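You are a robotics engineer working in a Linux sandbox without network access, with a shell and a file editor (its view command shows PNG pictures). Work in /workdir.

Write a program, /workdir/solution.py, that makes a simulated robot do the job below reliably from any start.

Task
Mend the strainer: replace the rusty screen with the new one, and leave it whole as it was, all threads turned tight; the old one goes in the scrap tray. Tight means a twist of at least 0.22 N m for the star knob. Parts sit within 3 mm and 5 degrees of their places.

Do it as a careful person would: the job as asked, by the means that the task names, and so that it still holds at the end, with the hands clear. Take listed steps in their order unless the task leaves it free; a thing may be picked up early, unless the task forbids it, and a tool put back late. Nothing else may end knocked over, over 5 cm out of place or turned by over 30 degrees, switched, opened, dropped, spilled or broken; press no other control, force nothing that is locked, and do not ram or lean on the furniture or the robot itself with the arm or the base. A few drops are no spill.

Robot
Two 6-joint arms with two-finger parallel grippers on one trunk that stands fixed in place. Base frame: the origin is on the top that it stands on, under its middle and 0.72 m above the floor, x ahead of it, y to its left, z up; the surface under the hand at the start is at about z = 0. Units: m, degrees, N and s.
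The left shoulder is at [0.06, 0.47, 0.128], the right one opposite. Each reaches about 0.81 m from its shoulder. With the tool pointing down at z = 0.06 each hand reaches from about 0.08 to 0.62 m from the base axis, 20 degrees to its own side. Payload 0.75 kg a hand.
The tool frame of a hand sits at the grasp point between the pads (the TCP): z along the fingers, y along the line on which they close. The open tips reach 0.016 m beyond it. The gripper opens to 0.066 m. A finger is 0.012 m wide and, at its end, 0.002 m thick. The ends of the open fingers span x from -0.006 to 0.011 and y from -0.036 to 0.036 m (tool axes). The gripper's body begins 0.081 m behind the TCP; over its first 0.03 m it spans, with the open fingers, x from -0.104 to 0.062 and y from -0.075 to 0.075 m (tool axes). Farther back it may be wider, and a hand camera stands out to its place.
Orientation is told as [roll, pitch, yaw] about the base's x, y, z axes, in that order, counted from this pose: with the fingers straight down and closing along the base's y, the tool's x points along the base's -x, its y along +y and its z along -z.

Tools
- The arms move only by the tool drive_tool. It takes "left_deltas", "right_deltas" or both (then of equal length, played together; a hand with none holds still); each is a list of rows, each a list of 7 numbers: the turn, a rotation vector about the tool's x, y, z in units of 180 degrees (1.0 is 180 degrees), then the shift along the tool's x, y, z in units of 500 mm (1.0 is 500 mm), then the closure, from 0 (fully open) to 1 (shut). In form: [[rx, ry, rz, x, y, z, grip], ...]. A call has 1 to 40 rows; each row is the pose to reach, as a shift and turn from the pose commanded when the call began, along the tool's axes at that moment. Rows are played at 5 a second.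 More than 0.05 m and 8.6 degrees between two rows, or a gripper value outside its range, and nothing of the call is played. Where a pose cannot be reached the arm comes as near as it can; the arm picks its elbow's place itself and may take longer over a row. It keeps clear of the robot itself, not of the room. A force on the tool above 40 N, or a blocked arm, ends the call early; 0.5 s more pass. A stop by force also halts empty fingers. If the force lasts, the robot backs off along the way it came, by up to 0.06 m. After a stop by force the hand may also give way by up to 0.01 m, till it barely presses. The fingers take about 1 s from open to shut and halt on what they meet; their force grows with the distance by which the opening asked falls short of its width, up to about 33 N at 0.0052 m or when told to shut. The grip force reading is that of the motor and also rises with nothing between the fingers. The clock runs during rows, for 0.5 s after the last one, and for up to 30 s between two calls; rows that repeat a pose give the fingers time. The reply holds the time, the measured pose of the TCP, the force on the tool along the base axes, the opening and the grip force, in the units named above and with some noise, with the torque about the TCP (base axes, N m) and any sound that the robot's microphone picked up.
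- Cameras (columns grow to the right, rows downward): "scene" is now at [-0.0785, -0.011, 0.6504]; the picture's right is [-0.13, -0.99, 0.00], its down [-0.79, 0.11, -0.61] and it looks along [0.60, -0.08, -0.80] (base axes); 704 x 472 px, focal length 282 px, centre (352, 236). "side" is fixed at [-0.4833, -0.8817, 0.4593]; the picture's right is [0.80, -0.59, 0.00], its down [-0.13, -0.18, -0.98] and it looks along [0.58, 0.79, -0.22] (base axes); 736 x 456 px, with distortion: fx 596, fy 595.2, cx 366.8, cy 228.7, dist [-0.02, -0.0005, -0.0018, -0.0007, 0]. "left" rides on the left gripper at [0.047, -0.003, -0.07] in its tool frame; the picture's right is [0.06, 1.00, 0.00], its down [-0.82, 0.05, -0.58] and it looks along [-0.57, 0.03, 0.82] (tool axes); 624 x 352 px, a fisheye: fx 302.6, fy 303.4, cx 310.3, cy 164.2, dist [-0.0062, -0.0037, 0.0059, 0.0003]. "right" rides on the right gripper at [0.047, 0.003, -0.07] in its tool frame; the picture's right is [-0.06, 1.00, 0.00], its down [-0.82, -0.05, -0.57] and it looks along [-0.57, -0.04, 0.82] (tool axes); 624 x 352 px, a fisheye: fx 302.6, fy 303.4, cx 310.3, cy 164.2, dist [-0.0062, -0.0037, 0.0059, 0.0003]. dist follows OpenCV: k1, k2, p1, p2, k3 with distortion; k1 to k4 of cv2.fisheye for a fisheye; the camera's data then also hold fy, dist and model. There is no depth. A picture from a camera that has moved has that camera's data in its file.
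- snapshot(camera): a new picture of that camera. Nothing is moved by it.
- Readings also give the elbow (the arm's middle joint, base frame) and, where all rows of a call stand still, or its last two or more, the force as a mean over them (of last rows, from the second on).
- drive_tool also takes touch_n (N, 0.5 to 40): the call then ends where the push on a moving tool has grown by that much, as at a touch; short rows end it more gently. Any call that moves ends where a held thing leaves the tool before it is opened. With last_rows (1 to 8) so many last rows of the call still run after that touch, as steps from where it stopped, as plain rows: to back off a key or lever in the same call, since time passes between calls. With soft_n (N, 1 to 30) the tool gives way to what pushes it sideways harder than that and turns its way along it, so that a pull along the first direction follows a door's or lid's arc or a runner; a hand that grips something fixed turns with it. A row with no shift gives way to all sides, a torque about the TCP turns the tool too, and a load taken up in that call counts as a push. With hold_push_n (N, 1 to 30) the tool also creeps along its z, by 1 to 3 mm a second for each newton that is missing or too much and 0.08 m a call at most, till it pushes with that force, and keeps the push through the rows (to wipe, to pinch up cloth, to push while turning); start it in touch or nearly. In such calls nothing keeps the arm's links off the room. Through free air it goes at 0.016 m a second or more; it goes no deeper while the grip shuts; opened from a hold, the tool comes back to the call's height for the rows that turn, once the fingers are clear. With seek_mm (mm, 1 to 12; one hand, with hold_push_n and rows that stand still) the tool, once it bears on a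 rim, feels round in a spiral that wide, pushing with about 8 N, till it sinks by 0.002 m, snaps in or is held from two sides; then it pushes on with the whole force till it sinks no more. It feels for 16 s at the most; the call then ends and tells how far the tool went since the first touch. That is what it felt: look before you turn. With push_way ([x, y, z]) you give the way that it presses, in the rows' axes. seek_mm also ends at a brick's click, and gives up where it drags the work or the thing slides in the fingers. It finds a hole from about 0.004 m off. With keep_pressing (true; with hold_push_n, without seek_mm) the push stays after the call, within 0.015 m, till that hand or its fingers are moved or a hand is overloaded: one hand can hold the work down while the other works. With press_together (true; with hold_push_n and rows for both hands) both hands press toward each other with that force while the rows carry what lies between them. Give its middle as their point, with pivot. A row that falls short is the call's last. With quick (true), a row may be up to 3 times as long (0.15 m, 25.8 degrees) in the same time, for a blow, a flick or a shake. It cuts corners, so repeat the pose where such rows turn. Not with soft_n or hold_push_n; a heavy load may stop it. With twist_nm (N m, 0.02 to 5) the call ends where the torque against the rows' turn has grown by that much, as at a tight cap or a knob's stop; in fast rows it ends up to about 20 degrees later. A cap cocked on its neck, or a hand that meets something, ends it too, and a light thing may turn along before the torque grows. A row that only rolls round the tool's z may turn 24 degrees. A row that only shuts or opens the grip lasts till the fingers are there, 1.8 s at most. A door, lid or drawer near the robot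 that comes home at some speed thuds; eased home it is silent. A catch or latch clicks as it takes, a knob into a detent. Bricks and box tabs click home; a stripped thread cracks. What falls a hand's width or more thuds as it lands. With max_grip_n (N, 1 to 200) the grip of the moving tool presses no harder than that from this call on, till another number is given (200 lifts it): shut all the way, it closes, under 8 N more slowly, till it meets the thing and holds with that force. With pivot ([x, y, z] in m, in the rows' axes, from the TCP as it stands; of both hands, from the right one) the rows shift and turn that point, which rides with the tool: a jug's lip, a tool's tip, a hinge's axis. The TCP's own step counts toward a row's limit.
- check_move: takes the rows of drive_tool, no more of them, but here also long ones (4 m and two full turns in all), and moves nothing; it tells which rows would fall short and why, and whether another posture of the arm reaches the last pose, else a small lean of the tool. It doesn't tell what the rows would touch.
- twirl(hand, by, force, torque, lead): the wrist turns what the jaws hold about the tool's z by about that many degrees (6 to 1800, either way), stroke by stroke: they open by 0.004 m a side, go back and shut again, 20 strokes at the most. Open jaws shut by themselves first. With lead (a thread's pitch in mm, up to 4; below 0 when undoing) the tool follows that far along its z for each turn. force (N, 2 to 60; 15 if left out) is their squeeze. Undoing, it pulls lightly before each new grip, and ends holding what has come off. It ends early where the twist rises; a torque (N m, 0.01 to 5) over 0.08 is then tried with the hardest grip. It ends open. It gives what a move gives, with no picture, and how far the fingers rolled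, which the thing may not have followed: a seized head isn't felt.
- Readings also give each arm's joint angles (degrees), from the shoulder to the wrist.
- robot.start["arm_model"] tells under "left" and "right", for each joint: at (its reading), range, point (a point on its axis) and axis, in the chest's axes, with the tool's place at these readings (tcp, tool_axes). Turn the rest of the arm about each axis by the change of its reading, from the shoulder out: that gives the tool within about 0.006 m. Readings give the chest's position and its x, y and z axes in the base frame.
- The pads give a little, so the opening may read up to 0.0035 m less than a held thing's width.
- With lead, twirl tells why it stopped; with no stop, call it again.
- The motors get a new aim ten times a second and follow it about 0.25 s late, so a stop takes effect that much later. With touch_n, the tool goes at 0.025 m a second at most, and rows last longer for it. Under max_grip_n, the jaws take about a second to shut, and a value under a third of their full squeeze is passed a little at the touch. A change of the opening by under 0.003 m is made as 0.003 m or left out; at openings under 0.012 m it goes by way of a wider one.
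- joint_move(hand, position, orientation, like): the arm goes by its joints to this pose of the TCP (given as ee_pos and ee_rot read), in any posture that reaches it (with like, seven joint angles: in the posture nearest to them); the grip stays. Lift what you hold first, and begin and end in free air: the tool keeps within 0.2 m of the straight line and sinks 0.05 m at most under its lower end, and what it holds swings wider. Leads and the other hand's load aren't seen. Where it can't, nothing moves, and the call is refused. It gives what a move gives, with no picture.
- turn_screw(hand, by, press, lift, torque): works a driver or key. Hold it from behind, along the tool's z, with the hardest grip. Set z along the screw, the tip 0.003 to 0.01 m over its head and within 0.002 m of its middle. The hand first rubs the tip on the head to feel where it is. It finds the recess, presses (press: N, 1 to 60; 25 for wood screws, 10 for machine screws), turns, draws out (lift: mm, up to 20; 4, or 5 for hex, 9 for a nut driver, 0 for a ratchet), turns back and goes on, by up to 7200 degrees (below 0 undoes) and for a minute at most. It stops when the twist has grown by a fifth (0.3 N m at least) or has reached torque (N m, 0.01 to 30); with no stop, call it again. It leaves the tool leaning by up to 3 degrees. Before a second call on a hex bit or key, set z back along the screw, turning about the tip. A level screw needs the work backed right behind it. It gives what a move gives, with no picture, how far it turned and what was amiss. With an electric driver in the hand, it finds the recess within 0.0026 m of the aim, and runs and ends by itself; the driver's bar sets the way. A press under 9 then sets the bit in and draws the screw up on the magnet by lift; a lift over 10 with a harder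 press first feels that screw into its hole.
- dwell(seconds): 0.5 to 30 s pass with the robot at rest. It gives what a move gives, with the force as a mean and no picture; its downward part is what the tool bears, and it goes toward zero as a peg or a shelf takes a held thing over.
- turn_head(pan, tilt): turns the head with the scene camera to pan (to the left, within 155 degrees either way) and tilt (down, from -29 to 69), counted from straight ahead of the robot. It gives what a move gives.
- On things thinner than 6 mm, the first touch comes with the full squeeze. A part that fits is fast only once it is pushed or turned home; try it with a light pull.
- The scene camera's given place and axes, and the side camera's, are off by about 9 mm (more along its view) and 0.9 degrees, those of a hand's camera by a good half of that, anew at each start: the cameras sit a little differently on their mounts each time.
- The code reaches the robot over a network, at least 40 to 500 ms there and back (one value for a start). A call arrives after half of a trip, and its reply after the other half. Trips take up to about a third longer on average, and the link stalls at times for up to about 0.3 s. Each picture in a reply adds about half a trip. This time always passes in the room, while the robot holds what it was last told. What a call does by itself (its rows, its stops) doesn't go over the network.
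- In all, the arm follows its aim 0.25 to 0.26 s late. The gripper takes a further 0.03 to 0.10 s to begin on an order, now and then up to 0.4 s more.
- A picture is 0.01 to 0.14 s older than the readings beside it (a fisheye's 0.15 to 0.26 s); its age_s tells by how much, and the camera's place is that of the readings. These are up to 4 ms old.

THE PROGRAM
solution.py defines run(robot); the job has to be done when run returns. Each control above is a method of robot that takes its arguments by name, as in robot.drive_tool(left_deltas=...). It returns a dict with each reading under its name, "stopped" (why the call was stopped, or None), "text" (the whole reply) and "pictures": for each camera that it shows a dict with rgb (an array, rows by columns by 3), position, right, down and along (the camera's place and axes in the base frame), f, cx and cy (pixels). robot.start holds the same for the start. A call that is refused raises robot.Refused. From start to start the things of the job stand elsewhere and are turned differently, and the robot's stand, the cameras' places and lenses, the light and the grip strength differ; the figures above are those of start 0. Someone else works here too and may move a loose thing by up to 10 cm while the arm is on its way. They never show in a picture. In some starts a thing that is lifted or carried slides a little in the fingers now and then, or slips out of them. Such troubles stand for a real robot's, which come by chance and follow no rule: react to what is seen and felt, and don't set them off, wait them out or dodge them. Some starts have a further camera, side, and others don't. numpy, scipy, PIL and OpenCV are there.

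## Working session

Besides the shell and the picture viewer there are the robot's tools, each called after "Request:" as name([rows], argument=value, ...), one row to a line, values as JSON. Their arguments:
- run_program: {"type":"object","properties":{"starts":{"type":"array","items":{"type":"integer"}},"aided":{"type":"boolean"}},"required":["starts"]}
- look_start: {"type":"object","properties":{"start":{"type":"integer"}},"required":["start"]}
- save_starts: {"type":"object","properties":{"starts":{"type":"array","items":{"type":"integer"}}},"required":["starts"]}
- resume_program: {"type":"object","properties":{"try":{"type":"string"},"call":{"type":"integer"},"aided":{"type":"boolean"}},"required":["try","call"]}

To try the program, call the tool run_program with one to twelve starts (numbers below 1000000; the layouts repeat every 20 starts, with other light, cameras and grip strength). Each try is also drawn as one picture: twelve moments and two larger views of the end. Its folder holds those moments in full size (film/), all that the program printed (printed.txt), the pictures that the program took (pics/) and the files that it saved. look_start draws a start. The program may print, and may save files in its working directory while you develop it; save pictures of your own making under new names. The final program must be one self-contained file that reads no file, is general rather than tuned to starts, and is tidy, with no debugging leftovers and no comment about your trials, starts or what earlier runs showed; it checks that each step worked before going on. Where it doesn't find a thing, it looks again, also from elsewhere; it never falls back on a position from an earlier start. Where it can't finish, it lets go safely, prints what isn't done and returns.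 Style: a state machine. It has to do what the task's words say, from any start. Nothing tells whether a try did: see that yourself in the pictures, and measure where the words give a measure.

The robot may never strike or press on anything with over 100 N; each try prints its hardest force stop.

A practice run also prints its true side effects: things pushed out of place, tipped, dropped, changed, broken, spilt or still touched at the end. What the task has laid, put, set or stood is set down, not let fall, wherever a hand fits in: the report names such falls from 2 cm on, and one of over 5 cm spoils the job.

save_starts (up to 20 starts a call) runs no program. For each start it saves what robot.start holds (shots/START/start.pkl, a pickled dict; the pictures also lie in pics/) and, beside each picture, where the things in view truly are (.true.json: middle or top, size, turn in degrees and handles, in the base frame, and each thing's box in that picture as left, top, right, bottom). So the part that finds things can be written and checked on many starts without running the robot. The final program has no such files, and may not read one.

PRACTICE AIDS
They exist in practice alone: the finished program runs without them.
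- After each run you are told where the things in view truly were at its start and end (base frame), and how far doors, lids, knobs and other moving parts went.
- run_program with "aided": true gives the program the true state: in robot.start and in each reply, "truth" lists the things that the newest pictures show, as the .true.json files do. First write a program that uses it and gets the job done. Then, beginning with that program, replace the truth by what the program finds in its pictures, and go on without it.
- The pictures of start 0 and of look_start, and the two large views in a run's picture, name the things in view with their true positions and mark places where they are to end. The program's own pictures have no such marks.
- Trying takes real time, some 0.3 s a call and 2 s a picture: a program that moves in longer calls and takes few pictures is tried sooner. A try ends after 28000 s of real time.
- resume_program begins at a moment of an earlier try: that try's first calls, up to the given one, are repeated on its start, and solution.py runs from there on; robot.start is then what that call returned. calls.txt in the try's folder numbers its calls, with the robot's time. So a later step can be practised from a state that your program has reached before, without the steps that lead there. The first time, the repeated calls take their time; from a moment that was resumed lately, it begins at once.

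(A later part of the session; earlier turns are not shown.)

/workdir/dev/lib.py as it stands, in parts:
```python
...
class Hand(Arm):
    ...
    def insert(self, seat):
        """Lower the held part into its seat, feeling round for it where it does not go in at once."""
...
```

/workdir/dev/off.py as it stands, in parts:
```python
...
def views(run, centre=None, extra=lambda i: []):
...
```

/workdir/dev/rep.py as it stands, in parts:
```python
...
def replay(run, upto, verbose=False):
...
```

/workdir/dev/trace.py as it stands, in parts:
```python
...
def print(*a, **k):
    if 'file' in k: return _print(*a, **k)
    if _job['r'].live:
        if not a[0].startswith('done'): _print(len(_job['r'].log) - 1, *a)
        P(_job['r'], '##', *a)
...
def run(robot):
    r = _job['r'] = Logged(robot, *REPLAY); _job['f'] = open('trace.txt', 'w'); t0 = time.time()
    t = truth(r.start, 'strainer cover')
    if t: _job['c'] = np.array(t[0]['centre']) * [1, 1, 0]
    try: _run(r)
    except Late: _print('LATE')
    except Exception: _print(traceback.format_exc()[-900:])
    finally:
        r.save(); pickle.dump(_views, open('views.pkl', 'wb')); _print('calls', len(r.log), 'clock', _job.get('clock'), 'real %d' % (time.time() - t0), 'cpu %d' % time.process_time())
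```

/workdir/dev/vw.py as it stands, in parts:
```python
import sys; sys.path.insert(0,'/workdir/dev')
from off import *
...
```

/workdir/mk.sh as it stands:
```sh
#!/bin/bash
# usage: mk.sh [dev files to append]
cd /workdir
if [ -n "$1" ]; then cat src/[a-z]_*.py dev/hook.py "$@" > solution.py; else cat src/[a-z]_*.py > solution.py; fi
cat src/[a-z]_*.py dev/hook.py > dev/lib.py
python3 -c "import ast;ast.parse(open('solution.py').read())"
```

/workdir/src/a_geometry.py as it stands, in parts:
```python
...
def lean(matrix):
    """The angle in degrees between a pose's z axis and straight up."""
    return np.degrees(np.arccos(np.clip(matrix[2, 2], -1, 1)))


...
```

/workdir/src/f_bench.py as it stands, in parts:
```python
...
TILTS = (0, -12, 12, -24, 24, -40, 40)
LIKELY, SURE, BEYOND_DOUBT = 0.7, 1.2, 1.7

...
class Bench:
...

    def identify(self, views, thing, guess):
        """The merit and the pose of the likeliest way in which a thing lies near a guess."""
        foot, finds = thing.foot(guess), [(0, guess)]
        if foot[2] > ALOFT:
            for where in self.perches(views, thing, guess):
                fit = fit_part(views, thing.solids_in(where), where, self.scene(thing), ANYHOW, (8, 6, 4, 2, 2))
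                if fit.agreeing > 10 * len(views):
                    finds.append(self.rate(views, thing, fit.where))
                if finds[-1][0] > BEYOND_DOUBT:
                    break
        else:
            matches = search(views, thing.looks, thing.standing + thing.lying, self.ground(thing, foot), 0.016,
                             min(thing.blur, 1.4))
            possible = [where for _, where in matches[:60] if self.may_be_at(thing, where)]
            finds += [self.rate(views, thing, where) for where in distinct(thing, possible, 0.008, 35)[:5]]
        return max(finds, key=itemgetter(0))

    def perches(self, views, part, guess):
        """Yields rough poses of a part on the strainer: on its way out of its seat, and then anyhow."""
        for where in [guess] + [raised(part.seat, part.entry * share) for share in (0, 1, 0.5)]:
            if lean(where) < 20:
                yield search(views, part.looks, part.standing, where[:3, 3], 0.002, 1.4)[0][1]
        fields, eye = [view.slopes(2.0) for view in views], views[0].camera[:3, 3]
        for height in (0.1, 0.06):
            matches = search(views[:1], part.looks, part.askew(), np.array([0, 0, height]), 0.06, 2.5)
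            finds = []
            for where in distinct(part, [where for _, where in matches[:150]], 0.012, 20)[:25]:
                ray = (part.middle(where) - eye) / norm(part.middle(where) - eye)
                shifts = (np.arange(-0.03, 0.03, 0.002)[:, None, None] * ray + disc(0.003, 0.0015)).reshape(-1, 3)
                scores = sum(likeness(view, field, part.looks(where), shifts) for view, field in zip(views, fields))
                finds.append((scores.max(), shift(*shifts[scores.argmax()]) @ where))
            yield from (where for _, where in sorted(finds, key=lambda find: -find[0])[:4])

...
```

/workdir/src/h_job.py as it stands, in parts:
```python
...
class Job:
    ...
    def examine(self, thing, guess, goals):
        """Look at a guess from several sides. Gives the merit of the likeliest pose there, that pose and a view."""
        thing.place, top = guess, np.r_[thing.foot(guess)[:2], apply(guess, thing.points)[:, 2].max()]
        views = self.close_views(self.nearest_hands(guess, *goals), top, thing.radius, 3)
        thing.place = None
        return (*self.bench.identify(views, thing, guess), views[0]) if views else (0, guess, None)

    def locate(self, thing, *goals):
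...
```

Request:
run_program(starts=[101,113,114,126,120,122,123,125,127,129,130,131], aided=true)

```text
start 101: the program ran to its end; ended at 78 s after 23 calls; force stops 0; side effects: none; picture: runs/026_start101/film.png
truly, at the start (base frame, m): new screen middle [0.061, 0.196, 0.034], turned -41.0 degrees; strainer cover middle [0.2, 0.0, 0.075], turned -90.0 degrees; clamp bar middle [0.2, 0.0, 0.1], turned -90.0 degrees; star knob middle [0.2, 0.056, 0.118], turned -90.0 degrees; star knob middle [0.2, -0.056, 0.118], turned -90.0 degrees; scrap tray top [0.29, -0.225, 0.004], turned -90.0 degrees; leaflet middle [0.412, 0.128, 0.133], turned -73.0 degrees; scrap tray middle [0.29, -0.225, 0.015], turned -90.0 degrees; burner cap middle [0.16, -0.36, 0.009], turned -102.0 degrees
truly, at the end (base frame, m): new screen middle [0.061, 0.196, 0.034], turned -41.0 degrees; strainer cover middle [0.2, 0.0, 0.075], turned -90.0 degrees; clamp bar middle [0.2, 0.0, 0.1], turned -90.0 degrees; star knob middle [0.2, 0.056, 0.118], turned -90.0 degrees; star knob middle [0.2, -0.056, 0.118], turned -90.0 degrees; scrap tray top [0.29, -0.225, 0.004], turned -90.0 degrees; scrap tray middle [0.29, -0.225, 0.015], turned -90.0 degrees; leaflet middle [0.412, 0.128, 0.133], turned -73.0 degrees; burner cap middle [0.16, -0.36, 0.009], turned -102.0 degrees

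             ~~~~~~~~~~~~~~~~~~~^^^^^^^^^^^^^^^^^^^^^
  File "solution.py", line 1056, in identify
    finds.append(self.rate(views, thing, fit.where))
                 ~~~~~~~~~^^^^^^^^^^^^^^^^^^^^^^^^^
  File "solution.py", line 1985, in g
    out = old(*a, **k); fn(out, *a, **k); return out
  File "solution.py", line 1047, in rate
    return merit - 100 * discord, thing.turned_back(where @ from_vector(steps.mean(0)))
                                  ~~~~~~~~~~~~~~~~~^^^^^^^^^^^^^^^^^^^^^^^^^^^^^^^^^^^^
  File "solution.py", line 876, in turned_back
    turns = round((heading(self.place) - heading(where)) / self.period) if lean(where) < 20 else 0
                   ~~~~~~~^^^^^^^^^^^^
  File "solution.py", line 62, in heading
    return np.degrees(np.arctan2(-matrix[0, 1], matrix[1, 1]))
                                  ~~~~~~^^^^^^
TypeError: 'NoneType' object is not subscriptable

calls 24 clock 77.7 real 185 cpu 29

start 113: the program ran to its end; ended at 71 s after 23 calls; force stops 0; side effects: none; picture: runs/026_start113/film.png
truly, at the start (base frame, m): new screen middle [0.12, 0.213, 0.034], turned -5.0 degrees; strainer cover middle [0.15, 0.05, 0.075], turned -90.0 degrees; clamp bar middle [0.15, 0.05, 0.1], turned -90.0 degrees; star knob middle [0.15, 0.106, 0.118], turned -90.0 degrees; star knob middle [0.15, -0.006, 0.118], turned -90.0 degrees; scrap tray top [0.24, -0.175, 0.004], turned -90.0 degrees; leaflet middle [0.426, 0.118, 0.133], turned -91.0 degrees; scrap tray middle [0.24, -0.175, 0.015], turned -90.0 degrees; burner cap middle [0.11, -0.31, 0.009], turned -102.0 degrees
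truly, at the end (base frame, m): new screen middle [0.12, 0.213, 0.034], turned -5.0 degrees; strainer cover middle [0.15, 0.05, 0.075], turned -90.0 degrees; clamp bar middle [0.15, 0.05, 0.1], turned -90.0 degrees; star knob middle [0.15, 0.106, 0.118], turned -90.0 degrees; star knob middle [0.15, -0.006, 0.118], turned -90.0 degrees; scrap tray top [0.24, -0.175, 0.004], turned -90.0 degrees; scrap tray middle [0.24, -0.175, 0.015], turned -90.0 degrees; leaflet middle [0.426, 0.118, 0.133], turned -91.0 degrees; burner cap middle [0.11, -0.31, 0.009], turned -102.0 degrees

             ~~~~~~~~~~~~~~~~~~~^^^^^^^^^^^^^^^^^^^^^
  File "solution.py", line 1056, in identify
    finds.append(self.rate(views, thing, fit.where))
                 ~~~~~~~~~^^^^^^^^^^^^^^^^^^^^^^^^^
  File "solution.py", line 1985, in g
    out = old(*a, **k); fn(out, *a, **k); return out
  File "solution.py", line 1047, in rate
    return merit - 100 * discord, thing.turned_back(where @ from_vector(steps.mean(0)))
                                  ~~~~~~~~~~~~~~~~~^^^^^^^^^^^^^^^^^^^^^^^^^^^^^^^^^^^^
  File "solution.py", line 876, in turned_back
    turns = round((heading(self.place) - heading(where)) / self.period) if lean(where) < 20 else 0
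                   ~~~~~~~^^^^^^^^^^^^
  File "solution.py", line 62, in heading
    return np.degrees(np.arctan2(-matrix[0, 1], matrix[1, 1]))
                                  ~~~~~~^^^^^^
TypeError: 'NoneType' object is not subscriptable

calls 24 clock 71.3 real 179 cpu 29

start 114: the program ran to its end; ended at 69 s after 23 calls; force stops 0; side effects: none; picture: runs/026_start114/film.png
truly, at the start (base frame, m): new screen middle [0.346, 0.163, 0.034], turned -25.0 degrees; strainer cover middle [0.2, 0.0, 0.075], turned -90.0 degrees; clamp bar middle [0.2, 0.0, 0.1], turned -90.0 degrees; star knob middle [0.2, 0.056, 0.118], turned -90.0 degrees; star knob middle [0.2, -0.056, 0.118], turned -90.0 degrees; scrap tray top [0.29, -0.225, 0.004], turned -90.0 degrees; leaflet middle [0.494, -0.104, 0.133], turned -84.0 degrees; scrap tray middle [0.29, -0.225, 0.015], turned -90.0 degrees; burner cap middle [0.16, -0.36, 0.009], turned -102.0 degrees
truly, at the end (base frame, m): new screen middle [0.346, 0.163, 0.034], turned -25.0 degrees; strainer cover middle [0.2, 0.0, 0.075], turned -90.0 degrees; clamp bar middle [0.2, 0.0, 0.1], turned -90.0 degrees; star knob middle [0.2, 0.056, 0.118], turned -90.0 degrees; star knob middle [0.2, -0.056, 0.118], turned -90.0 degrees; scrap tray top [0.29, -0.225, 0.004], turned -90.0 degrees; scrap tray middle [0.29, -0.225, 0.015], turned -90.0 degrees; leaflet middle [0.494, -0.104, 0.133], turned -84.0 degrees; burner cap middle [0.16, -0.36, 0.009], turned -102.0 degrees

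             ~~~~~~~~~~~~~~~~~~~^^^^^^^^^^^^^^^^^^^^^
  File "solution.py", line 1056, in identify
    finds.append(self.rate(views, thing, fit.where))
                 ~~~~~~~~~^^^^^^^^^^^^^^^^^^^^^^^^^
  File "solution.py", line 1985, in g
    out = old(*a, **k); fn(out, *a, **k); return out
  File "solution.py", line 1047, in rate
    return merit - 100 * discord, thing.turned_back(where @ from_vector(steps.mean(0)))
                                  ~~~~~~~~~~~~~~~~~^^^^^^^^^^^^^^^^^^^^^^^^^^^^^^^^^^^^
  File "solution.py", line 876, in turned_back
    turns = round((heading(self.place) - heading(where)) / self.period) if lean(where) < 20 else 0
                   ~~~~~~~^^^^^^^^^^^^
  File "solution.py", line 62, in heading
    return np.degrees(np.arctan2(-matrix[0, 1], matrix[1, 1]))
                                  ~~~~~~^^^^^^
TypeError: 'NoneType' object is not subscriptable

calls 24 clock 68.8 real 160 cpu 22

start 126: the program ran to its end; ended at 59 s after 23 calls; force stops 0; side effects: none; picture: runs/026_start126/film.png
truly, at the start (base frame, m): new screen middle [0.164, 0.168, 0.034], turned 9.0 degrees; strainer cover middle [0.1, 0.05, 0.075], turned -90.0 degrees; clamp bar middle [0.1, 0.05, 0.1], turned -90.0 degrees; star knob middle [0.1, 0.106, 0.118], turned -90.0 degrees; star knob middle [0.1, -0.006, 0.118], turned -90.0 degrees; scrap tray top [0.19, -0.175, 0.004], turned -90.0 degrees; leaflet middle [0.33, 0.158, 0.133], turned -83.0 degrees; scrap tray middle [0.19, -0.175, 0.015], turned -90.0 degrees; burner cap middle [0.06, -0.31, 0.009], turned -102.0 degrees
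truly, at the end (base frame, m): new screen middle [0.164, 0.168, 0.034], turned 9.0 degrees; strainer cover middle [0.1, 0.05, 0.075], turned -90.0 degrees; clamp bar middle [0.1, 0.05, 0.1], turned -90.0 degrees; star knob middle [0.1, 0.106, 0.118], turned -90.0 degrees; star knob middle [0.1, -0.006, 0.118], turned -90.0 degrees; scrap tray top [0.19, -0.175, 0.004], turned -90.0 degrees; scrap tray middle [0.19, -0.175, 0.015], turned -90.0 degrees; leaflet middle [0.33, 0.158, 0.133], turned -83.0 degrees; burner cap middle [0.06, -0.31, 0.009], turned -102.0 degrees

             ~~~~~~~~~~~~~~~~~~~^^^^^^^^^^^^^^^^^^^^^
  File "solution.py", line 1056, in identify
    finds.append(self.rate(views, thing, fit.where))
                 ~~~~~~~~~^^^^^^^^^^^^^^^^^^^^^^^^^
  File "solution.py", line 1985, in g
    out = old(*a, **k); fn(out, *a, **k); return out
  File "solution.py", line 1047, in rate
    return merit - 100 * discord, thing.turned_back(where @ from_vector(steps.mean(0)))
                                  ~~~~~~~~~~~~~~~~~^^^^^^^^^^^^^^^^^^^^^^^^^^^^^^^^^^^^
  File "solution.py", line 876, in turned_back
    turns = round((heading(self.place) - heading(where)) / self.period) if lean(where) < 20 else 0
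                   ~~~~~~~^^^^^^^^^^^^
  File "solution.py", line 62, in heading
    return np.degrees(np.arctan2(-matrix[0, 1], matrix[1, 1]))
                                  ~~~~~~^^^^^^
TypeError: 'NoneType' object is not subscriptable

calls 24 clock 58.7 real 157 cpu 23

start 120: the program ran to its end; ended at 76 s after 23 calls; force stops 0; side effects: none; picture: runs/026_start120/film.png
truly, at the start (base frame, m): new screen middle [0.294, 0.132, 0.034], turned -38.0 degrees; strainer cover middle [0.2, 0.1, 0.075], turned -90.0 degrees; clamp bar middle [0.2, 0.1, 0.1], turned -90.0 degrees; star knob middle [0.2, 0.156, 0.118], turned -90.0 degrees; star knob middle [0.2, 0.044, 0.118], turned -90.0 degrees; scrap tray top [0.29, -0.125, 0.004], turned -90.0 degrees; leaflet middle [0.475, 0.19, 0.133], turned -89.0 degrees; scrap tray middle [0.29, -0.125, 0.015], turned -90.0 degrees; burner cap middle [0.16, -0.26, 0.009], turned -102.0 degrees
truly, at the end (base frame, m): new screen middle [0.294, 0.132, 0.034], turned -38.0 degrees; strainer cover middle [0.2, 0.1, 0.075], turned -90.0 degrees; clamp bar middle [0.2, 0.1, 0.1], turned -90.0 degrees; star knob middle [0.2, 0.156, 0.118], turned -90.0 degrees; star knob middle [0.2, 0.044, 0.118], turned -90.0 degrees; scrap tray top [0.29, -0.125, 0.004], turned -90.0 degrees; scrap tray middle [0.29, -0.125, 0.015], turned -90.0 degrees; leaflet middle [0.475, 0.19, 0.133], turned -89.0 degrees; burner cap middle [0.16, -0.26, 0.009], turned -102.0 degrees

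             ~~~~~~~~~~~~~~~~~~~^^^^^^^^^^^^^^^^^^^^^
  File "solution.py", line 1056, in identify
    finds.append(self.rate(views, thing, fit.where))
                 ~~~~~~~~~^^^^^^^^^^^^^^^^^^^^^^^^^
  File "solution.py", line 1985, in g
    out = old(*a, **k); fn(out, *a, **k); return out
  File "solution.py", line 1047, in rate
    return merit - 100 * discord, thing.turned_back(where @ from_vector(steps.mean(0)))
                                  ~~~~~~~~~~~~~~~~~^^^^^^^^^^^^^^^^^^^^^^^^^^^^^^^^^^^^
  File "solution.py", line 876, in turned_back
    turns = round((heading(self.place) - heading(where)) / self.period) if lean(where) < 20 else 0
                   ~~~~~~~^^^^^^^^^^^^
  File "solution.py", line 62, in heading
    return np.degrees(np.arctan2(-matrix[0, 1], matrix[1, 1]))
                                  ~~~~~~^^^^^^
TypeError: 'NoneType' object is not subscriptable

calls 24 clock 75.9 real 183 cpu 30

start 122: the program ran to its end; ended at 72 s after 23 calls; force stops 0; side effects: none; picture: runs/026_start122/film.png
truly, at the start (base frame, m): new screen middle [0.237, 0.174, 0.034], turned 94.0 degrees; strainer cover middle [0.1, 0.1, 0.075], turned -90.0 degrees; clamp bar middle [0.1, 0.1, 0.1], turned -90.0 degrees; star knob middle [0.1, 0.156, 0.118], turned -90.0 degrees; star knob middle [0.1, 0.044, 0.118], turned -90.0 degrees; scrap tray top [0.19, -0.125, 0.004], turned -90.0 degrees; leaflet middle [0.415, 0.122, 0.133], turned -78.0 degrees; burner cap middle [0.06, -0.26, 0.009], turned -102.0 degrees
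truly, at the end (base frame, m): new screen middle [0.237, 0.174, 0.034], turned 94.0 degrees; strainer cover middle [0.1, 0.1, 0.075], turned -90.0 degrees; clamp bar middle [0.1, 0.1, 0.1], turned -90.0 degrees; star knob middle [0.1, 0.156, 0.118], turned -90.0 degrees; star knob middle [0.1, 0.044, 0.118], turned -90.0 degrees; scrap tray top [0.19, -0.125, 0.004], turned -90.0 degrees; scrap tray middle [0.19, -0.125, 0.015], turned -90.0 degrees; burner cap middle [0.06, -0.26, 0.009], turned -102.0 degrees; leaflet middle [0.415, 0.122, 0.133], turned -78.0 degrees

             ~~~~~~~~~~~~~~~~~~~^^^^^^^^^^^^^^^^^^^^^
  File "solution.py", line 1056, in identify
    finds.append(self.rate(views, thing, fit.where))
                 ~~~~~~~~~^^^^^^^^^^^^^^^^^^^^^^^^^
  File "solution.py", line 1985, in g
    out = old(*a, **k); fn(out, *a, **k); return out
  File "solution.py", line 1047, in rate
    return merit - 100 * discord, thing.turned_back(where @ from_vector(steps.mean(0)))
                                  ~~~~~~~~~~~~~~~~~^^^^^^^^^^^^^^^^^^^^^^^^^^^^^^^^^^^^
  File "solution.py", line 876, in turned_back
    turns = round((heading(self.place) - heading(where)) / self.period) if lean(where) < 20 else 0
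                   ~~~~~~~^^^^^^^^^^^^
  File "solution.py", line 62, in heading
    return np.degrees(np.arctan2(-matrix[0, 1], matrix[1, 1]))
                                  ~~~~~~^^^^^^
TypeError: 'NoneType' object is not subscriptable

calls 24 clock 71.9 real 169 cpu 25

start 123: the program ran to its end; ended at 65 s after 23 calls; force stops 0; side effects: none; picture: runs/026_start123/film.png
truly, at the start (base frame, m): new screen middle [0.143, 0.006, 0.034], turned 136.0 degrees; strainer cover middle [0.2, 0.1, 0.075], turned -90.0 degrees; clamp bar middle [0.2, 0.1, 0.1], turned -90.0 degrees; star knob middle [0.2, 0.156, 0.118], turned -90.0 degrees; star knob middle [0.2, 0.044, 0.118], turned -90.0 degrees; scrap tray top [0.29, -0.125, 0.004], turned -90.0 degrees; leaflet middle [0.454, 0.208, 0.133], turned -102.0 degrees; burner cap middle [0.16, -0.26, 0.009], turned -102.0 degrees
truly, at the end (base frame, m): new screen middle [0.143, 0.006, 0.034], turned 136.0 degrees; strainer cover middle [0.2, 0.1, 0.075], turned -90.0 degrees; clamp bar middle [0.2, 0.1, 0.1], turned -90.0 degrees; star knob middle [0.2, 0.156, 0.118], turned -90.0 degrees; star knob middle [0.2, 0.044, 0.118], turned -90.0 degrees; scrap tray top [0.29, -0.125, 0.004], turned -90.0 degrees; scrap tray middle [0.29, -0.125, 0.015], turned -90.0 degrees; leaflet middle [0.454, 0.208, 0.133], turned -102.0 degrees; burner cap middle [0.16, -0.26, 0.009], turned -102.0 degrees

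             ~~~~~~~~~~~~~~~~~~~^^^^^^^^^^^^^^^^^^^^^
  File "solution.py", line 1056, in identify
    finds.append(self.rate(views, thing, fit.where))
                 ~~~~~~~~~^^^^^^^^^^^^^^^^^^^^^^^^^
  File "solution.py", line 1985, in g
    out = old(*a, **k); fn(out, *a, **k); return out
  File "solution.py", line 1047, in rate
    return merit - 100 * discord, thing.turned_back(where @ from_vector(steps.mean(0)))
                                  ~~~~~~~~~~~~~~~~~^^^^^^^^^^^^^^^^^^^^^^^^^^^^^^^^^^^^
  File "solution.py", line 876, in turned_back
    turns = round((heading(self.place) - heading(where)) / self.period) if lean(where) < 20 else 0
                   ~~~~~~~^^^^^^^^^^^^
  File "solution.py", line 62, in heading
    return np.degrees(np.arctan2(-matrix[0, 1], matrix[1, 1]))
                                  ~~~~~~^^^^^^
TypeError: 'NoneType' object is not subscriptable

calls 24 clock 64.7 real 167 cpu 25

start 125: the program ran to its end; ended at 72 s after 23 calls; force stops 0; side effects: none; picture: runs/026_start125/film.png
truly, at the start (base frame, m): new screen middle [0.13, 0.221, 0.034], turned 79.0 degrees; strainer cover middle [0.15, 0.05, 0.075], turned -90.0 degrees; clamp bar middle [0.15, 0.05, 0.1], turned -90.0 degrees; star knob middle [0.15, 0.106, 0.118], turned -90.0 degrees; star knob middle [0.15, -0.006, 0.118], turned -90.0 degrees; scrap tray top [0.24, -0.175, 0.004], turned -90.0 degrees; leaflet middle [0.428, 0.103, 0.133], turned -93.0 degrees; scrap tray middle [0.24, -0.175, 0.015], turned -90.0 degrees; burner cap middle [0.11, -0.31, 0.009], turned -102.0 degrees
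truly, at the end (base frame, m): new screen middle [0.13, 0.221, 0.034], turned 79.0 degrees; strainer cover middle [0.15, 0.05, 0.075], turned -90.0 degrees; clamp bar middle [0.15, 0.05, 0.1], turned -90.0 degrees; star knob middle [0.15, 0.106, 0.118], turned -90.0 degrees; star knob middle [0.15, -0.006, 0.118], turned -90.0 degrees; scrap tray top [0.24, -0.175, 0.004], turned -90.0 degrees; scrap tray middle [0.24, -0.175, 0.015], turned -90.0 degrees; leaflet middle [0.428, 0.103, 0.133], turned -93.0 degrees; burner cap middle [0.11, -0.31, 0.009], turned -102.0 degrees

             ~~~~~~~~~~~~~~~~~~~^^^^^^^^^^^^^^^^^^^^^
  File "solution.py", line 1056, in identify
    finds.append(self.rate(views, thing, fit.where))
                 ~~~~~~~~~^^^^^^^^^^^^^^^^^^^^^^^^^
  File "solution.py", line 1985, in g
    out = old(*a, **k); fn(out, *a, **k); return out
  File "solution.py", line 1047, in rate
    return merit - 100 * discord, thing.turned_back(where @ from_vector(steps.mean(0)))
                                  ~~~~~~~~~~~~~~~~~^^^^^^^^^^^^^^^^^^^^^^^^^^^^^^^^^^^^
  File "solution.py", line 876, in turned_back
    turns = round((heading(self.place) - heading(where)) / self.period) if lean(where) < 20 else 0
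                   ~~~~~~~^^^^^^^^^^^^
  File "solution.py", line 62, in heading
    return np.degrees(np.arctan2(-matrix[0, 1], matrix[1, 1]))
                                  ~~~~~~^^^^^^
TypeError: 'NoneType' object is not subscriptable

calls 24 clock 72.2 real 167 cpu 29

start 127: the program ran to its end; ended at 71 s after 23 calls; force stops 0; side effects: none; picture: runs/026_start127/film.png
truly, at the start (base frame, m): new screen middle [0.081, 0.118, 0.034], turned -120.0 degrees; strainer cover middle [0.2, 0.1, 0.075], turned -90.0 degrees; clamp bar middle [0.2, 0.1, 0.1], turned -90.0 degrees; star knob middle [0.2, 0.156, 0.118], turned -90.0 degrees; star knob middle [0.2, 0.044, 0.118], turned -90.0 degrees; scrap tray top [0.29, -0.125, 0.004], turned -90.0 degrees; leaflet middle [0.496, 0.088, 0.133], turned -84.0 degrees; burner cap middle [0.16, -0.26, 0.009], turned -102.0 degrees
truly, at the end (base frame, m): new screen middle [0.081, 0.118, 0.034], turned -120.0 degrees; strainer cover middle [0.2, 0.1, 0.075], turned -90.0 degrees; clamp bar middle [0.2, 0.1, 0.1], turned -90.0 degrees; star knob middle [0.2, 0.156, 0.118], turned -90.0 degrees; star knob middle [0.2, 0.044, 0.118], turned -90.0 degrees; scrap tray top [0.29, -0.125, 0.004], turned -90.0 degrees; scrap tray middle [0.29, -0.125, 0.015], turned -90.0 degrees; leaflet middle [0.496, 0.088, 0.133], turned -84.0 degrees; burner cap middle [0.16, -0.26, 0.009], turned -102.0 degrees

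             ~~~~~~~~~~~~~~~~~~~^^^^^^^^^^^^^^^^^^^^^
  File "solution.py", line 1056, in identify
    finds.append(self.rate(views, thing, fit.where))
                 ~~~~~~~~~^^^^^^^^^^^^^^^^^^^^^^^^^
  File "solution.py", line 1985, in g
    out = old(*a, **k); fn(out, *a, **k); return out
  File "solution.py", line 1047, in rate
    return merit - 100 * discord, thing.turned_back(where @ from_vector(steps.mean(0)))
                                  ~~~~~~~~~~~~~~~~~^^^^^^^^^^^^^^^^^^^^^^^^^^^^^^^^^^^^
  File "solution.py", line 876, in turned_back
    turns = round((heading(self.place) - heading(where)) / self.period) if lean(where) < 20 else 0
                   ~~~~~~~^^^^^^^^^^^^
  File "solution.py", line 62, in heading
    return np.degrees(np.arctan2(-matrix[0, 1], matrix[1, 1]))
                                  ~~~~~~^^^^^^
TypeError: 'NoneType' object is not subscriptable

calls 24 clock 70.2 real 174 cpu 26

start 129: the program ran to its end; ended at 63 s after 23 calls; force stops 0; side effects: none; picture: runs/026_start129/film.png
truly, at the start (base frame, m): new screen middle [0.114, 0.105, 0.034], turned -67.0 degrees; strainer cover middle [0.2, 0.1, 0.075], turned -90.0 degrees; clamp bar middle [0.2, 0.1, 0.1], turned -90.0 degrees; star knob middle [0.2, 0.156, 0.118], turned -90.0 degrees; star knob middle [0.2, 0.044, 0.118], turned -90.0 degrees; scrap tray top [0.29, -0.125, 0.004], turned -90.0 degrees; leaflet middle [0.506, 0.099, 0.133], turned -97.0 degrees; burner cap middle [0.16, -0.26, 0.009], turned -102.0 degrees
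truly, at the end (base frame, m): new screen middle [0.114, 0.105, 0.034], turned -67.0 degrees; strainer cover middle [0.2, 0.1, 0.075], turned -90.0 degrees; clamp bar middle [0.2, 0.1, 0.1], turned -90.0 degrees; star knob middle [0.2, 0.156, 0.118], turned -90.0 degrees; star knob middle [0.2, 0.044, 0.118], turned -90.0 degrees; scrap tray top [0.29, -0.125, 0.004], turned -90.0 degrees; scrap tray middle [0.29, -0.125, 0.015], turned -90.0 degrees; burner cap middle [0.16, -0.26, 0.009], turned -102.0 degrees; leaflet middle [0.506, 0.099, 0.133], turned -97.0 degrees

             ~~~~~~~~~~~~~~~~~~~^^^^^^^^^^^^^^^^^^^^^
  File "solution.py", line 1056, in identify
    finds.append(self.rate(views, thing, fit.where))
                 ~~~~~~~~~^^^^^^^^^^^^^^^^^^^^^^^^^
  File "solution.py", line 1985, in g
    out = old(*a, **k); fn(out, *a, **k); return out
  File "solution.py", line 1047, in rate
    return merit - 100 * discord, thing.turned_back(where @ from_vector(steps.mean(0)))
                                  ~~~~~~~~~~~~~~~~~^^^^^^^^^^^^^^^^^^^^^^^^^^^^^^^^^^^^
  File "solution.py", line 876, in turned_back
    turns = round((heading(self.place) - heading(where)) / self.period) if lean(where) < 20 else 0
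                   ~~~~~~~^^^^^^^^^^^^
  File "solution.py", line 62, in heading
    return np.degrees(np.arctan2(-matrix[0, 1], matrix[1, 1]))
                                  ~~~~~~^^^^^^
TypeError: 'NoneType' object is not subscriptable

calls 24 clock 62.3 real 157 cpu 25

start 130: the program ran to its end; ended at 70 s after 23 calls; force stops 0; side effects: none; picture: runs/026_start130/film.png
truly, at the start (base frame, m): new screen middle [0.257, 0.165, 0.034], turned -11.0 degrees; strainer cover middle [0.2, 0.05, 0.075], turned -90.0 degrees; clamp bar middle [0.2, 0.05, 0.1], turned -90.0 degrees; star knob middle [0.2, 0.106, 0.118], turned -90.0 degrees; star knob middle [0.2, -0.006, 0.118], turned -90.0 degrees; scrap tray top [0.29, -0.175, 0.004], turned -90.0 degrees; scrap tray middle [0.29, -0.175, 0.015], turned -90.0 degrees; leaflet middle [0.496, 0.052, 0.133], turned -93.0 degrees; burner cap middle [0.16, -0.31, 0.009], turned -102.0 degrees
truly, at the end (base frame, m): new screen middle [0.257, 0.165, 0.034], turned -11.0 degrees; strainer cover middle [0.2, 0.05, 0.075], turned -90.0 degrees; clamp bar middle [0.2, 0.05, 0.1], turned -90.0 degrees; star knob middle [0.2, 0.106, 0.118], turned -90.0 degrees; star knob middle [0.2, -0.006, 0.118], turned -90.0 degrees; scrap tray top [0.29, -0.175, 0.004], turned -90.0 degrees; scrap tray middle [0.29, -0.175, 0.015], turned -90.0 degrees; burner cap middle [0.16, -0.31, 0.009], turned -102.0 degrees; leaflet middle [0.496, 0.052, 0.133], turned -93.0 degrees

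             ~~~~~~~~~~~~~~~~~~~^^^^^^^^^^^^^^^^^^^^^
  File "solution.py", line 1056, in identify
    finds.append(self.rate(views, thing, fit.where))
                 ~~~~~~~~~^^^^^^^^^^^^^^^^^^^^^^^^^
  File "solution.py", line 1985, in g
    out = old(*a, **k); fn(out, *a, **k); return out
  File "solution.py", line 1047, in rate
    return merit - 100 * discord, thing.turned_back(where @ from_vector(steps.mean(0)))
                                  ~~~~~~~~~~~~~~~~~^^^^^^^^^^^^^^^^^^^^^^^^^^^^^^^^^^^^
  File "solution.py", line 876, in turned_back
    turns = round((heading(self.place) - heading(where)) / self.period) if lean(where) < 20 else 0
                   ~~~~~~~^^^^^^^^^^^^
  File "solution.py", line 62, in heading
    return np.degrees(np.arctan2(-matrix[0, 1], matrix[1, 1]))
                                  ~~~~~~^^^^^^
TypeError: 'NoneType' object is not subscriptable

calls 24 clock 69.5 real 166 cpu 24

start 131: the program ran to its end; ended at 60 s after 23 calls; force stops 0; side effects: none; picture: runs/026_start131/film.png
truly, at the start (base frame, m): new screen middle [0.089, 0.189, 0.034], turned -154.0 degrees; strainer cover middle [0.15, 0.05, 0.075], turned -90.0 degrees; clamp bar middle [0.15, 0.05, 0.1], turned -90.0 degrees; star knob middle [0.15, 0.106, 0.118], turned -90.0 degrees; star knob middle [0.15, -0.006, 0.118], turned -90.0 degrees; scrap tray top [0.24, -0.175, 0.004], turned -90.0 degrees; leaflet middle [0.454, -0.069, 0.133], turned -85.0 degrees; burner cap middle [0.11, -0.31, 0.009], turned -102.0 degrees; scrap tray middle [0.24, -0.175, 0.015], turned -90.0 degrees
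truly, at the end (base frame, m): new screen middle [0.089, 0.189, 0.034], turned -154.0 degrees; strainer cover middle [0.15, 0.05, 0.075], turned -90.0 degrees; clamp bar middle [0.15, 0.05, 0.1], turned -90.0 degrees; star knob middle [0.15, 0.106, 0.118], turned -90.0 degrees; star knob middle [0.15, -0.006, 0.118], turned -90.0 degrees; scrap tray top [0.24, -0.175, 0.004], turned -90.0 degrees; scrap tray middle [0.24, -0.175, 0.015], turned -90.0 degrees; burner cap middle [0.11, -0.31, 0.009], turned -102.0 degrees; leaflet middle [0.454, -0.069, 0.133], turned -85.0 degrees

             ~~~~~~~~~~~~~~~~~~~^^^^^^^^^^^^^^^^^^^^^
  File "solution.py", line 1056, in identify
    finds.append(self.rate(views, thing, fit.where))
                 ~~~~~~~~~^^^^^^^^^^^^^^^^^^^^^^^^^
  File "solution.py", line 1985, in g
    out = old(*a, **k); fn(out, *a, **k); return out
  File "solution.py", line 1047, in rate
    return merit - 100 * discord, thing.turned_back(where @ from_vector(steps.mean(0)))
                                  ~~~~~~~~~~~~~~~~~^^^^^^^^^^^^^^^^^^^^^^^^^^^^^^^^^^^^
  File "solution.py", line 876, in turned_back
    turns = round((heading(self.place) - heading(where)) / self.period) if lean(where) < 20 else 0
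                   ~~~~~~~^^^^^^^^^^^^
  File "solution.py", line 62, in heading
    return np.degrees(np.arctan2(-matrix[0, 1], matrix[1, 1]))
                                  ~~~~~~^^^^^^
TypeError: 'NoneType' object is not subscriptable

calls 24 clock 59.9 real 154 cpu 23
```

```bash
cd /workdir && cat > /tmp/e1.py <<'EOF'
import sys; sys.path.insert(0,'/workdir/dev'); from ed import *
sub('src/f_bench.py','''    def identify(self, views, thing, guess):
        """The merit and the pose of the likeliest way in which a thing lies near a guess."""
        foot, finds = thing.foot(guess), [(0, guess)]''','''    def identify(self, views, thing):
        """The merit and the pose of the likeliest way in which a thing lies near where it is thought to be."""
        foot, finds = thing.foot(thing.place), [(0, thing.place)]''')
sub('src/f_bench.py','self.perches(views, thing, guess)','self.perches(views, thing)')
sub('src/f_bench.py','def perches(self, views, part, guess):','def perches(self, views, part):')
sub('src/f_bench.py','for where in [guess] + [raised','for where in [part.place] + [raised')
sub('src/h_job.py','''        thing.place = None
        return (*self.bench.identify(views, thing, guess), views[0]) if views else (0, guess, None)
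''','''        find = (*self.bench.identify(views, thing), views[0]) if views else (0, guess, None)
        thing.place = None
        return find
''')
EOF
python3 /tmp/e1.py && ./mk.sh dev/trace.py; cat dev/rep.py dev/vw.py; cat runs/026_start101/trace.txt | cut -c1-200
```

```text
"""Replay a run's log through solution.py (built with dev/trace.py) up to a call; gives the job."""
import sys, os, pickle, importlib.util
sys.path.insert(0, '/workdir/dev')
class End(BaseException): pass
def replay(run, upto, verbose=False):
    spec = importlib.util.spec_from_file_location('sol', '/workdir/solution.py'); m = importlib.util.module_from_spec(spec); spec.loader.exec_module(m)
    class R:
        Refused = ValueError
        def __getattr__(s, name):
            def f(**kw): raise End()
            return f
    m.REPLAY = (run, upto); m.Logged.save = lambda s: None
    if verbose: m.P = lambda r, *a: len(r.log) > verbose and print(len(r.log) - 1, *a)
    os.chdir('/tmp')
    try: m.run(R())
    except End: pass
    os.chdir('/workdir')
    return m, m._job['job']
import sys; sys.path.insert(0,'/workdir/dev')
from off import *
def load(run):
    import os
    new=os.path.exists(f'/workdir/runs/{run}/views.pkl'); log=new and pickle.load(open(f'/workdir/runs/{run}/log.pkl','rb'))
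    for e in pickle.load(open(f'/workdir/runs/{run}/views.pkl' if new else f'/workdir/dev/views_{run}.pkl','rb')):
        d=e['view']
        if new: d['rgb']=log[e['call']][2]['pictures'][e['side']]['rgb']; d['blocked']=np.unpackbits(d['blocked'],axis=1)
        v=View(dict(rgb=d['rgb'],f=1,cx=0,cy=0),EYE); v.__dict__.update(d)
        b=Bench(); b.base=e['base']
        for t in b.things: t.place,s=e['things'][t.name]; t.seated=s
        yield e,v,b
def pz(w): return None if w is None else f'{(w[:3, 3]*1e3).round(1)} h{heading(w):.1f} l{lean(w):.1f}'
import lib
LAST={'s':[],'f':[]}
_s,_f=lib.search,lib.fit_pose
def s_(*a): o=_s(*a); LAST["s"].append(round(float(o[0][0]),2) if o else None); return o
def f_(*a): o=_f(*a); LAST['f'].append((o.agreeing,round(o.share,2))); return o
lib.search,lib.fit_pose=s_,f_
def last():
    o=f"{LAST['s']} {LAST['f']}"; LAST['s'].clear(); LAST['f'].clear(); return o
6 t8 spot leaflet ['[215.  126.1   0. ] h18.0 l0.0'] [0.93] [[212, 128, 133, -73.0, 0]]
7 t8 spot scrap tray ['[  90.6 -222.3    0. ] h-0.0 l0.0'] [0.86] [[90, -225, 15, -90.0, 0]]
8 t8 spot new screen ['[-139.4  195.3    0. ] h-0.0 l0.0'] [0.53] [[-139, 196, 34, -41.0, 0]]
8 t8 ## done: look over the bench
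9 t41 right go [-45.1 -37.9 240. ] h40.0 l180.0 off [-2.3  1.9 -7.3] w 0.066 [ 78.  21.  60.  -1. 100.  37.]
10 t41 sight True (204, 0.93) nudge [ 0. -0. -0.]
11 t46 right go [ 34.5 -59.7 240. ] h120.0 l180.0 off [ 0.4  0.9 -2.8] w 0.066 [ 69.  19.  62.  -5. 100. -50.]
12 t46 sight True (200, 0.93) nudge [0. 0. 0.]
13 t52 right go [ 42.7  15.5 190. ] h-160.0 l180.0 off [-0.4  2.3 -4.8] w 0.066 [  71.   38.   41.   -4.  102. -128.]
14 t52 sight True (163, 0.93) nudge [-0.1 -0.   0. ]
15 t63 right go [-45.1  37.9 190. ] h-40.0 l180.0 off [-0.1  0.5 -2.8] w 0.066 [ 81.  37.  43.  -5. 101. 122.]
16 t63 sight True (183, 0.88) nudge [ 0.2 -0.1 -0.1]
18 t67 right go [-34.6 -36.  205.4] h-30.0 l180.0 off [-1.4  0.   3.2] w 0.066 [ 78.  18.  69.  -4.  93. 109.]
19 t67 sight True (139, 0.95) nudge [ 0.  -0.1  0.1]
20 t72 right go [-20.  -90.6 205.4] h60.0 l180.0 off [ 0.6 -1.6  2.1] w 0.066 [74.  8. 84. -5. 88. 15.]
21 t72 sight True (203, 0.92) nudge [-0.2 -0.   0.3]
22 t77 right go [ 34.6 -76.  205.4] h150.0 l180.0 off [-0.6 -0.2 -2.3] w 0.066 [ 67.  15.  75.  -4.  91. -81.]
23 t77 sight True (125, 0.9) nudge [-0.4  0.2 -0.6]
```

```bash
cd /workdir && cat > dev/t47.py <<'EOF'
from rep import *
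for r in sys.argv[1:]:
    print(r); replay(r, 10**6, verbose=24)
EOF
time python3 dev/t47.py 026_start101 026_start113 026_start126 026_start131 2>&1 | grep -v "go \[" | cut -c1-220
```

```text
026_start101
calls 24 clock 77.7 real 50 cpu 50
026_start113
calls 24 clock 71.3 real 51 cpu 100
026_start126
calls 24 clock 58.7 real 45 cpu 145
026_start131
calls 24 clock 59.9 real 45 cpu 189
real	3m14.031s
user	3m7.659s
sys	0m2.250s
```

```bash
cd /workdir && sed -i 's/verbose=24/verbose=23/' dev/t47.py; export OMP_NUM_THREADS=1 OPENBLAS_NUM_THREADS=1; (python3 dev/t47.py 026_start101 026_start113 > /tmp/a.txt 2>&1 &  python3 dev/t47.py 026_start126 026_start131 > /tmp/b.txt 2>&1; wait); cat /tmp/a.txt /tmp/b.txt | grep -v "go \[" | cut -c1-220
```

```text
026_start101
23 sight True (125, 0.9) nudge [-0.4  0.2 -0.6]
23   rate right star knob 3 1.65 [ -0.  -56.2 118.4] h0 l0
23   rate right star knob 3 1.65 [ -0.  -56.2 118.4] h0 l0
23   rate right star knob 3 1.66 [ -0.1 -56.2 118.4] h0 l1
23   rate right star knob 3 1.65 [  0.  -56.2 118.4] h0 l1
23   rate right star knob 3 1.66 [ -0.1 -56.1 118.4] h0 l0
23   rate right star knob 3 1.66 [  0.1 -56.1 118.4] h0 l0
23   rate right star knob 3 1.66 [ -0.  -55.9 118.4] h0 l1
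23   rate right star knob 3 1.63 [ -0.5 -55.7 118.4] h1 l3
23 located right star knob [ -0.1 -56.1 118.4] h0 l0 [[0, 56, 118, -90.0, 0], [0, -56, 118, -90.0, 0]]
23 sweep [-91. 239.]
calls 24 clock 77.7 real 51 cpu 49
026_start113
23 sight True (139, 0.85) nudge [-0.7  0.3  0.3]
23   rate right star knob 3 1.56 [  0.  -56.1 118.1] h-1 l0
23   rate right star knob 3 1.56 [  0.  -56.1 118.1] h-1 l0
23   rate right star knob 3 1.55 [ -0.  -56.1 118.2] h-1 l0
23   rate right star knob 3 1.55 [  0.  -56.1 118.1] h-1 l0
23   rate right star knob 3 1.56 [  0.  -55.9 118.1] h-1 l1
23   rate right star knob 3 1.35 [  0.9 -54.5 118.3] h-6 l9
23   rate right star knob 3 1.29 [ -0.8 -53.9 118.4] h7 l12
23 located right star knob [  0.  -55.9 118.1] h-1 l1 [[0, 56, 118, -90.0, 0], [0, -56, 118, -90.0, 0]]
23 sweep [-85. 245.]
calls 24 clock 71.3 real 51 cpu 97
026_start126
23 sight True (144, 0.94) nudge [ 0.7 -0.4 -0.3]
23   rate right star knob 3 1.68 [ -0.3 -55.9 118.5] h-3 l2
23   rate right star knob 3 1.68 [ -0.3 -55.9 118.5] h-3 l2
23   rate right star knob 3 1.68 [  0.2 -55.2 118.7] h-10 l4
23   rate right star knob 3 1.68 [ -0.3 -55.9 118.5] h-3 l2
23   rate right star knob 3 1.67 [ -0.1 -56.  118.4] h-2 l0
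23   rate right star knob 3 1.63 [  1.  -55.4 118.4] h-1 l6
23 located right star knob [  0.2 -55.2 118.7] h-10 l4 [[0, 56, 118, -90.0, 0], [0, -56, 118, -90.0, 0]]
23 sweep [-80. 145.]
calls 24 clock 58.7 real 45 cpu 43
026_start131
23 sight True (149, 0.93) nudge [ 0.4 -0.3 -0. ]
23   rate right star knob 3 1.61 [  0.4 -56.  118.1] h-0 l2
23   rate right star knob 3 1.61 [  0.4 -56.  118.1] h-0 l2
23   rate right star knob 3 1.59 [  0.3 -56.  118.1] h-0 l2
23   rate right star knob 3 1.59 [  0.4 -56.  118.1] h-0 l2
23   rate right star knob 3 1.60 [  0.5 -56.1 118.1] h0 l2
23   rate right star knob 3 1.58 [  0.3 -56.  118.1] h-0 l1
23   rate right star knob 3 1.55 [  0.2 -56.1 118. ] h-0 l1
23   rate right star knob 3 1.59 [  0.4 -56.2 118. ] h0 l2
23 located right star knob [  0.4 -56.  118.1] h-0 l2 [[0, 56, 118, -90.0, 0], [0, -56, 118, -90.0, 0]]
23 sweep [-247.   83.]
calls 24 clock 59.9 real 44 cpu 86
```

```bash
cd /workdir && cat > /tmp/e1.py <<'EOF'
import sys; sys.path.insert(0,'/workdir/dev'); from ed import *
sub('src/f_bench.py','if finds[-1][0] > BEYOND_DOUBT:','if finds[-1][0] > SURE and lean(finds[-1][1]) < 5:')
sub('src/f_bench.py','LIKELY, SURE, BEYOND_DOUBT = 0.7, 1.2, 1.7','LIKELY, SURE = 0.7, 1.2')
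sub('dev/trace.py',"traceback.format_exc()[-900:]","traceback.format_exc()[-400:]")
EOF
python3 /tmp/e1.py && ./mk.sh dev/trace.py
```

```text
(no output)
```

Request:
run_program(starts=[101,113,114,126], aided=true)

```text
start 101: the program ran to its end; ended at 1204 s after 465 calls; force stops 0; side effects: none; picture: runs/027_start101/film.png
truly, at the start (base frame, m): new screen middle [0.061, 0.196, 0.034], turned -41.0 degrees; strainer cover middle [0.2, 0.0, 0.075], turned -90.0 degrees; clamp bar middle [0.2, 0.0, 0.1], turned -90.0 degrees; star knob middle [0.2, 0.056, 0.118], turned -90.0 degrees; star knob middle [0.2, -0.056, 0.118], turned -90.0 degrees; scrap tray top [0.29, -0.225, 0.004], turned -90.0 degrees; leaflet middle [0.412, 0.128, 0.133], turned -73.0 degrees; scrap tray middle [0.29, -0.225, 0.015], turned -90.0 degrees; burner cap middle [0.16, -0.36, 0.009], turned -102.0 degrees
truly, at the end (base frame, m): new screen middle [0.2, 0.0, 0.05], turned -26.0 degrees; strainer cover middle [0.2, 0.001, 0.075], turned -88.0 degrees; clamp bar middle [0.2, -0.001, 0.1], turned -91.0 degrees; star knob middle [0.2, 0.056, 0.118], turned 74.0 degrees; star knob middle [0.2, -0.056, 0.119], turned 107.0 degrees; rusty screen middle [0.288, -0.223, 0.038], turned -120.0 degrees; scrap tray top [0.29, -0.225, 0.004], turned -90.0 degrees; burner cap middle [0.16, -0.36, 0.009], turned -102.0 degrees; scrap tray middle [0.29, -0.225, 0.015], turned -90.0 degrees; leaflet middle [0.412, 0.128, 0.133], turned -73.0 degrees
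calls 466 clock 1204.3 real 1134 cpu 92

start 113: the program ran to its end; ended at 1146 s after 500 calls; force stops 0; side effects: none; picture: runs/027_start113/film.png
truly, at the start (base frame, m): new screen middle [0.12, 0.213, 0.034], turned -5.0 degrees; strainer cover middle [0.15, 0.05, 0.075], turned -90.0 degrees; clamp bar middle [0.15, 0.05, 0.1], turned -90.0 degrees; star knob middle [0.15, 0.106, 0.118], turned -90.0 degrees; star knob middle [0.15, -0.006, 0.118], turned -90.0 degrees; scrap tray top [0.24, -0.175, 0.004], turned -90.0 degrees; leaflet middle [0.426, 0.118, 0.133], turned -91.0 degrees; scrap tray middle [0.24, -0.175, 0.015], turned -90.0 degrees; burner cap middle [0.11, -0.31, 0.009], turned -102.0 degrees
truly, at the end (base frame, m): new screen middle [0.15, 0.05, 0.05], turned -4.0 degrees; strainer cover middle [0.151, 0.051, 0.075], turned -90.0 degrees; clamp bar middle [0.15, 0.05, 0.1], turned -91.0 degrees; star knob middle [0.15, 0.106, 0.118], turned 9.0 degrees; star knob middle [0.15, -0.006, 0.119], turned 106.0 degrees; rusty screen middle [0.239, -0.175, 0.038], turned -105.0 degrees; scrap tray top [0.24, -0.174, 0.004], turned -90.0 degrees; burner cap middle [0.11, -0.31, 0.009], turned -102.0 degrees; scrap tray middle [0.24, -0.174, 0.015], turned -90.0 degrees; leaflet middle [0.426, 0.118, 0.133], turned -91.0 degrees
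calls 501 clock 1146.4 real 1090 cpu 95

start 114: the program ran to its end; ended at 1239 s after 510 calls; force stops 0; side effects: none; picture: runs/027_start114/film.png
truly, at the start (base frame, m): new screen middle [0.346, 0.163, 0.034], turned -25.0 degrees; strainer cover middle [0.2, 0.0, 0.075], turned -90.0 degrees; clamp bar middle [0.2, 0.0, 0.1], turned -90.0 degrees; star knob middle [0.2, 0.056, 0.118], turned -90.0 degrees; star knob middle [0.2, -0.056, 0.118], turned -90.0 degrees; scrap tray top [0.29, -0.225, 0.004], turned -90.0 degrees; leaflet middle [0.494, -0.104, 0.133], turned -84.0 degrees; scrap tray middle [0.29, -0.225, 0.015], turned -90.0 degrees; burner cap middle [0.16, -0.36, 0.009], turned -102.0 degrees
truly, at the end (base frame, m): new screen middle [0.2, 0.0, 0.05], turned -50.0 degrees; strainer cover middle [0.201, -0.001, 0.075], turned -90.0 degrees; clamp bar middle [0.2, -0.001, 0.1], turned -91.0 degrees; star knob middle [0.2, 0.056, 0.118], turned -168.0 degrees; star knob middle [0.2, -0.056, 0.119], turned 97.0 degrees; rusty screen middle [0.289, -0.224, 0.038], turned -120.0 degrees; scrap tray top [0.29, -0.225, 0.004], turned -90.0 degrees; burner cap middle [0.16, -0.36, 0.009], turned -102.0 degrees; scrap tray middle [0.29, -0.225, 0.015], turned -90.0 degrees
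calls 511 clock 1239.2 real 1155 cpu 87

start 126: the program ran to its end; ended at 1277 s after 602 calls; force stops 0; side effects: none; picture: runs/027_start126/film.png
truly, at the start (base frame, m): new screen middle [0.164, 0.168, 0.034], turned 9.0 degrees; strainer cover middle [0.1, 0.05, 0.075], turned -90.0 degrees; clamp bar middle [0.1, 0.05, 0.1], turned -90.0 degrees; star knob middle [0.1, 0.106, 0.118], turned -90.0 degrees; star knob middle [0.1, -0.006, 0.118], turned -90.0 degrees; scrap tray top [0.19, -0.175, 0.004], turned -90.0 degrees; leaflet middle [0.33, 0.158, 0.133], turned -83.0 degrees; scrap tray middle [0.19, -0.175, 0.015], turned -90.0 degrees; burner cap middle [0.06, -0.31, 0.009], turned -102.0 degrees
truly, at the end (base frame, m): new screen middle [0.1, 0.051, 0.05], turned -21.0 degrees; strainer cover middle [0.1, 0.051, 0.075], turned -88.0 degrees; clamp bar middle [0.099, 0.049, 0.1], turned -91.0 degrees; star knob middle [0.1, 0.106, 0.118], turned 4.0 degrees; star knob middle [0.1, -0.006, 0.119], turned 11.0 degrees; rusty screen middle [0.191, -0.175, 0.038], turned -105.0 degrees; scrap tray top [0.19, -0.175, 0.004], turned -90.0 degrees; leaflet middle [0.33, 0.158, 0.133], turned -83.0 degrees; burner cap middle [0.06, -0.31, 0.009], turned -102.0 degrees; scrap tray middle [0.19, -0.175, 0.015], turned -90.0 degrees
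291 trouble: the new screen is not where it was
383 trouble: the left arm was stopped: stopped in row 4 (left hand): the held thing left the tool; the commanded pose is now the measured one
calls 603 clock 1277.1 real 1218 cpu 122
```

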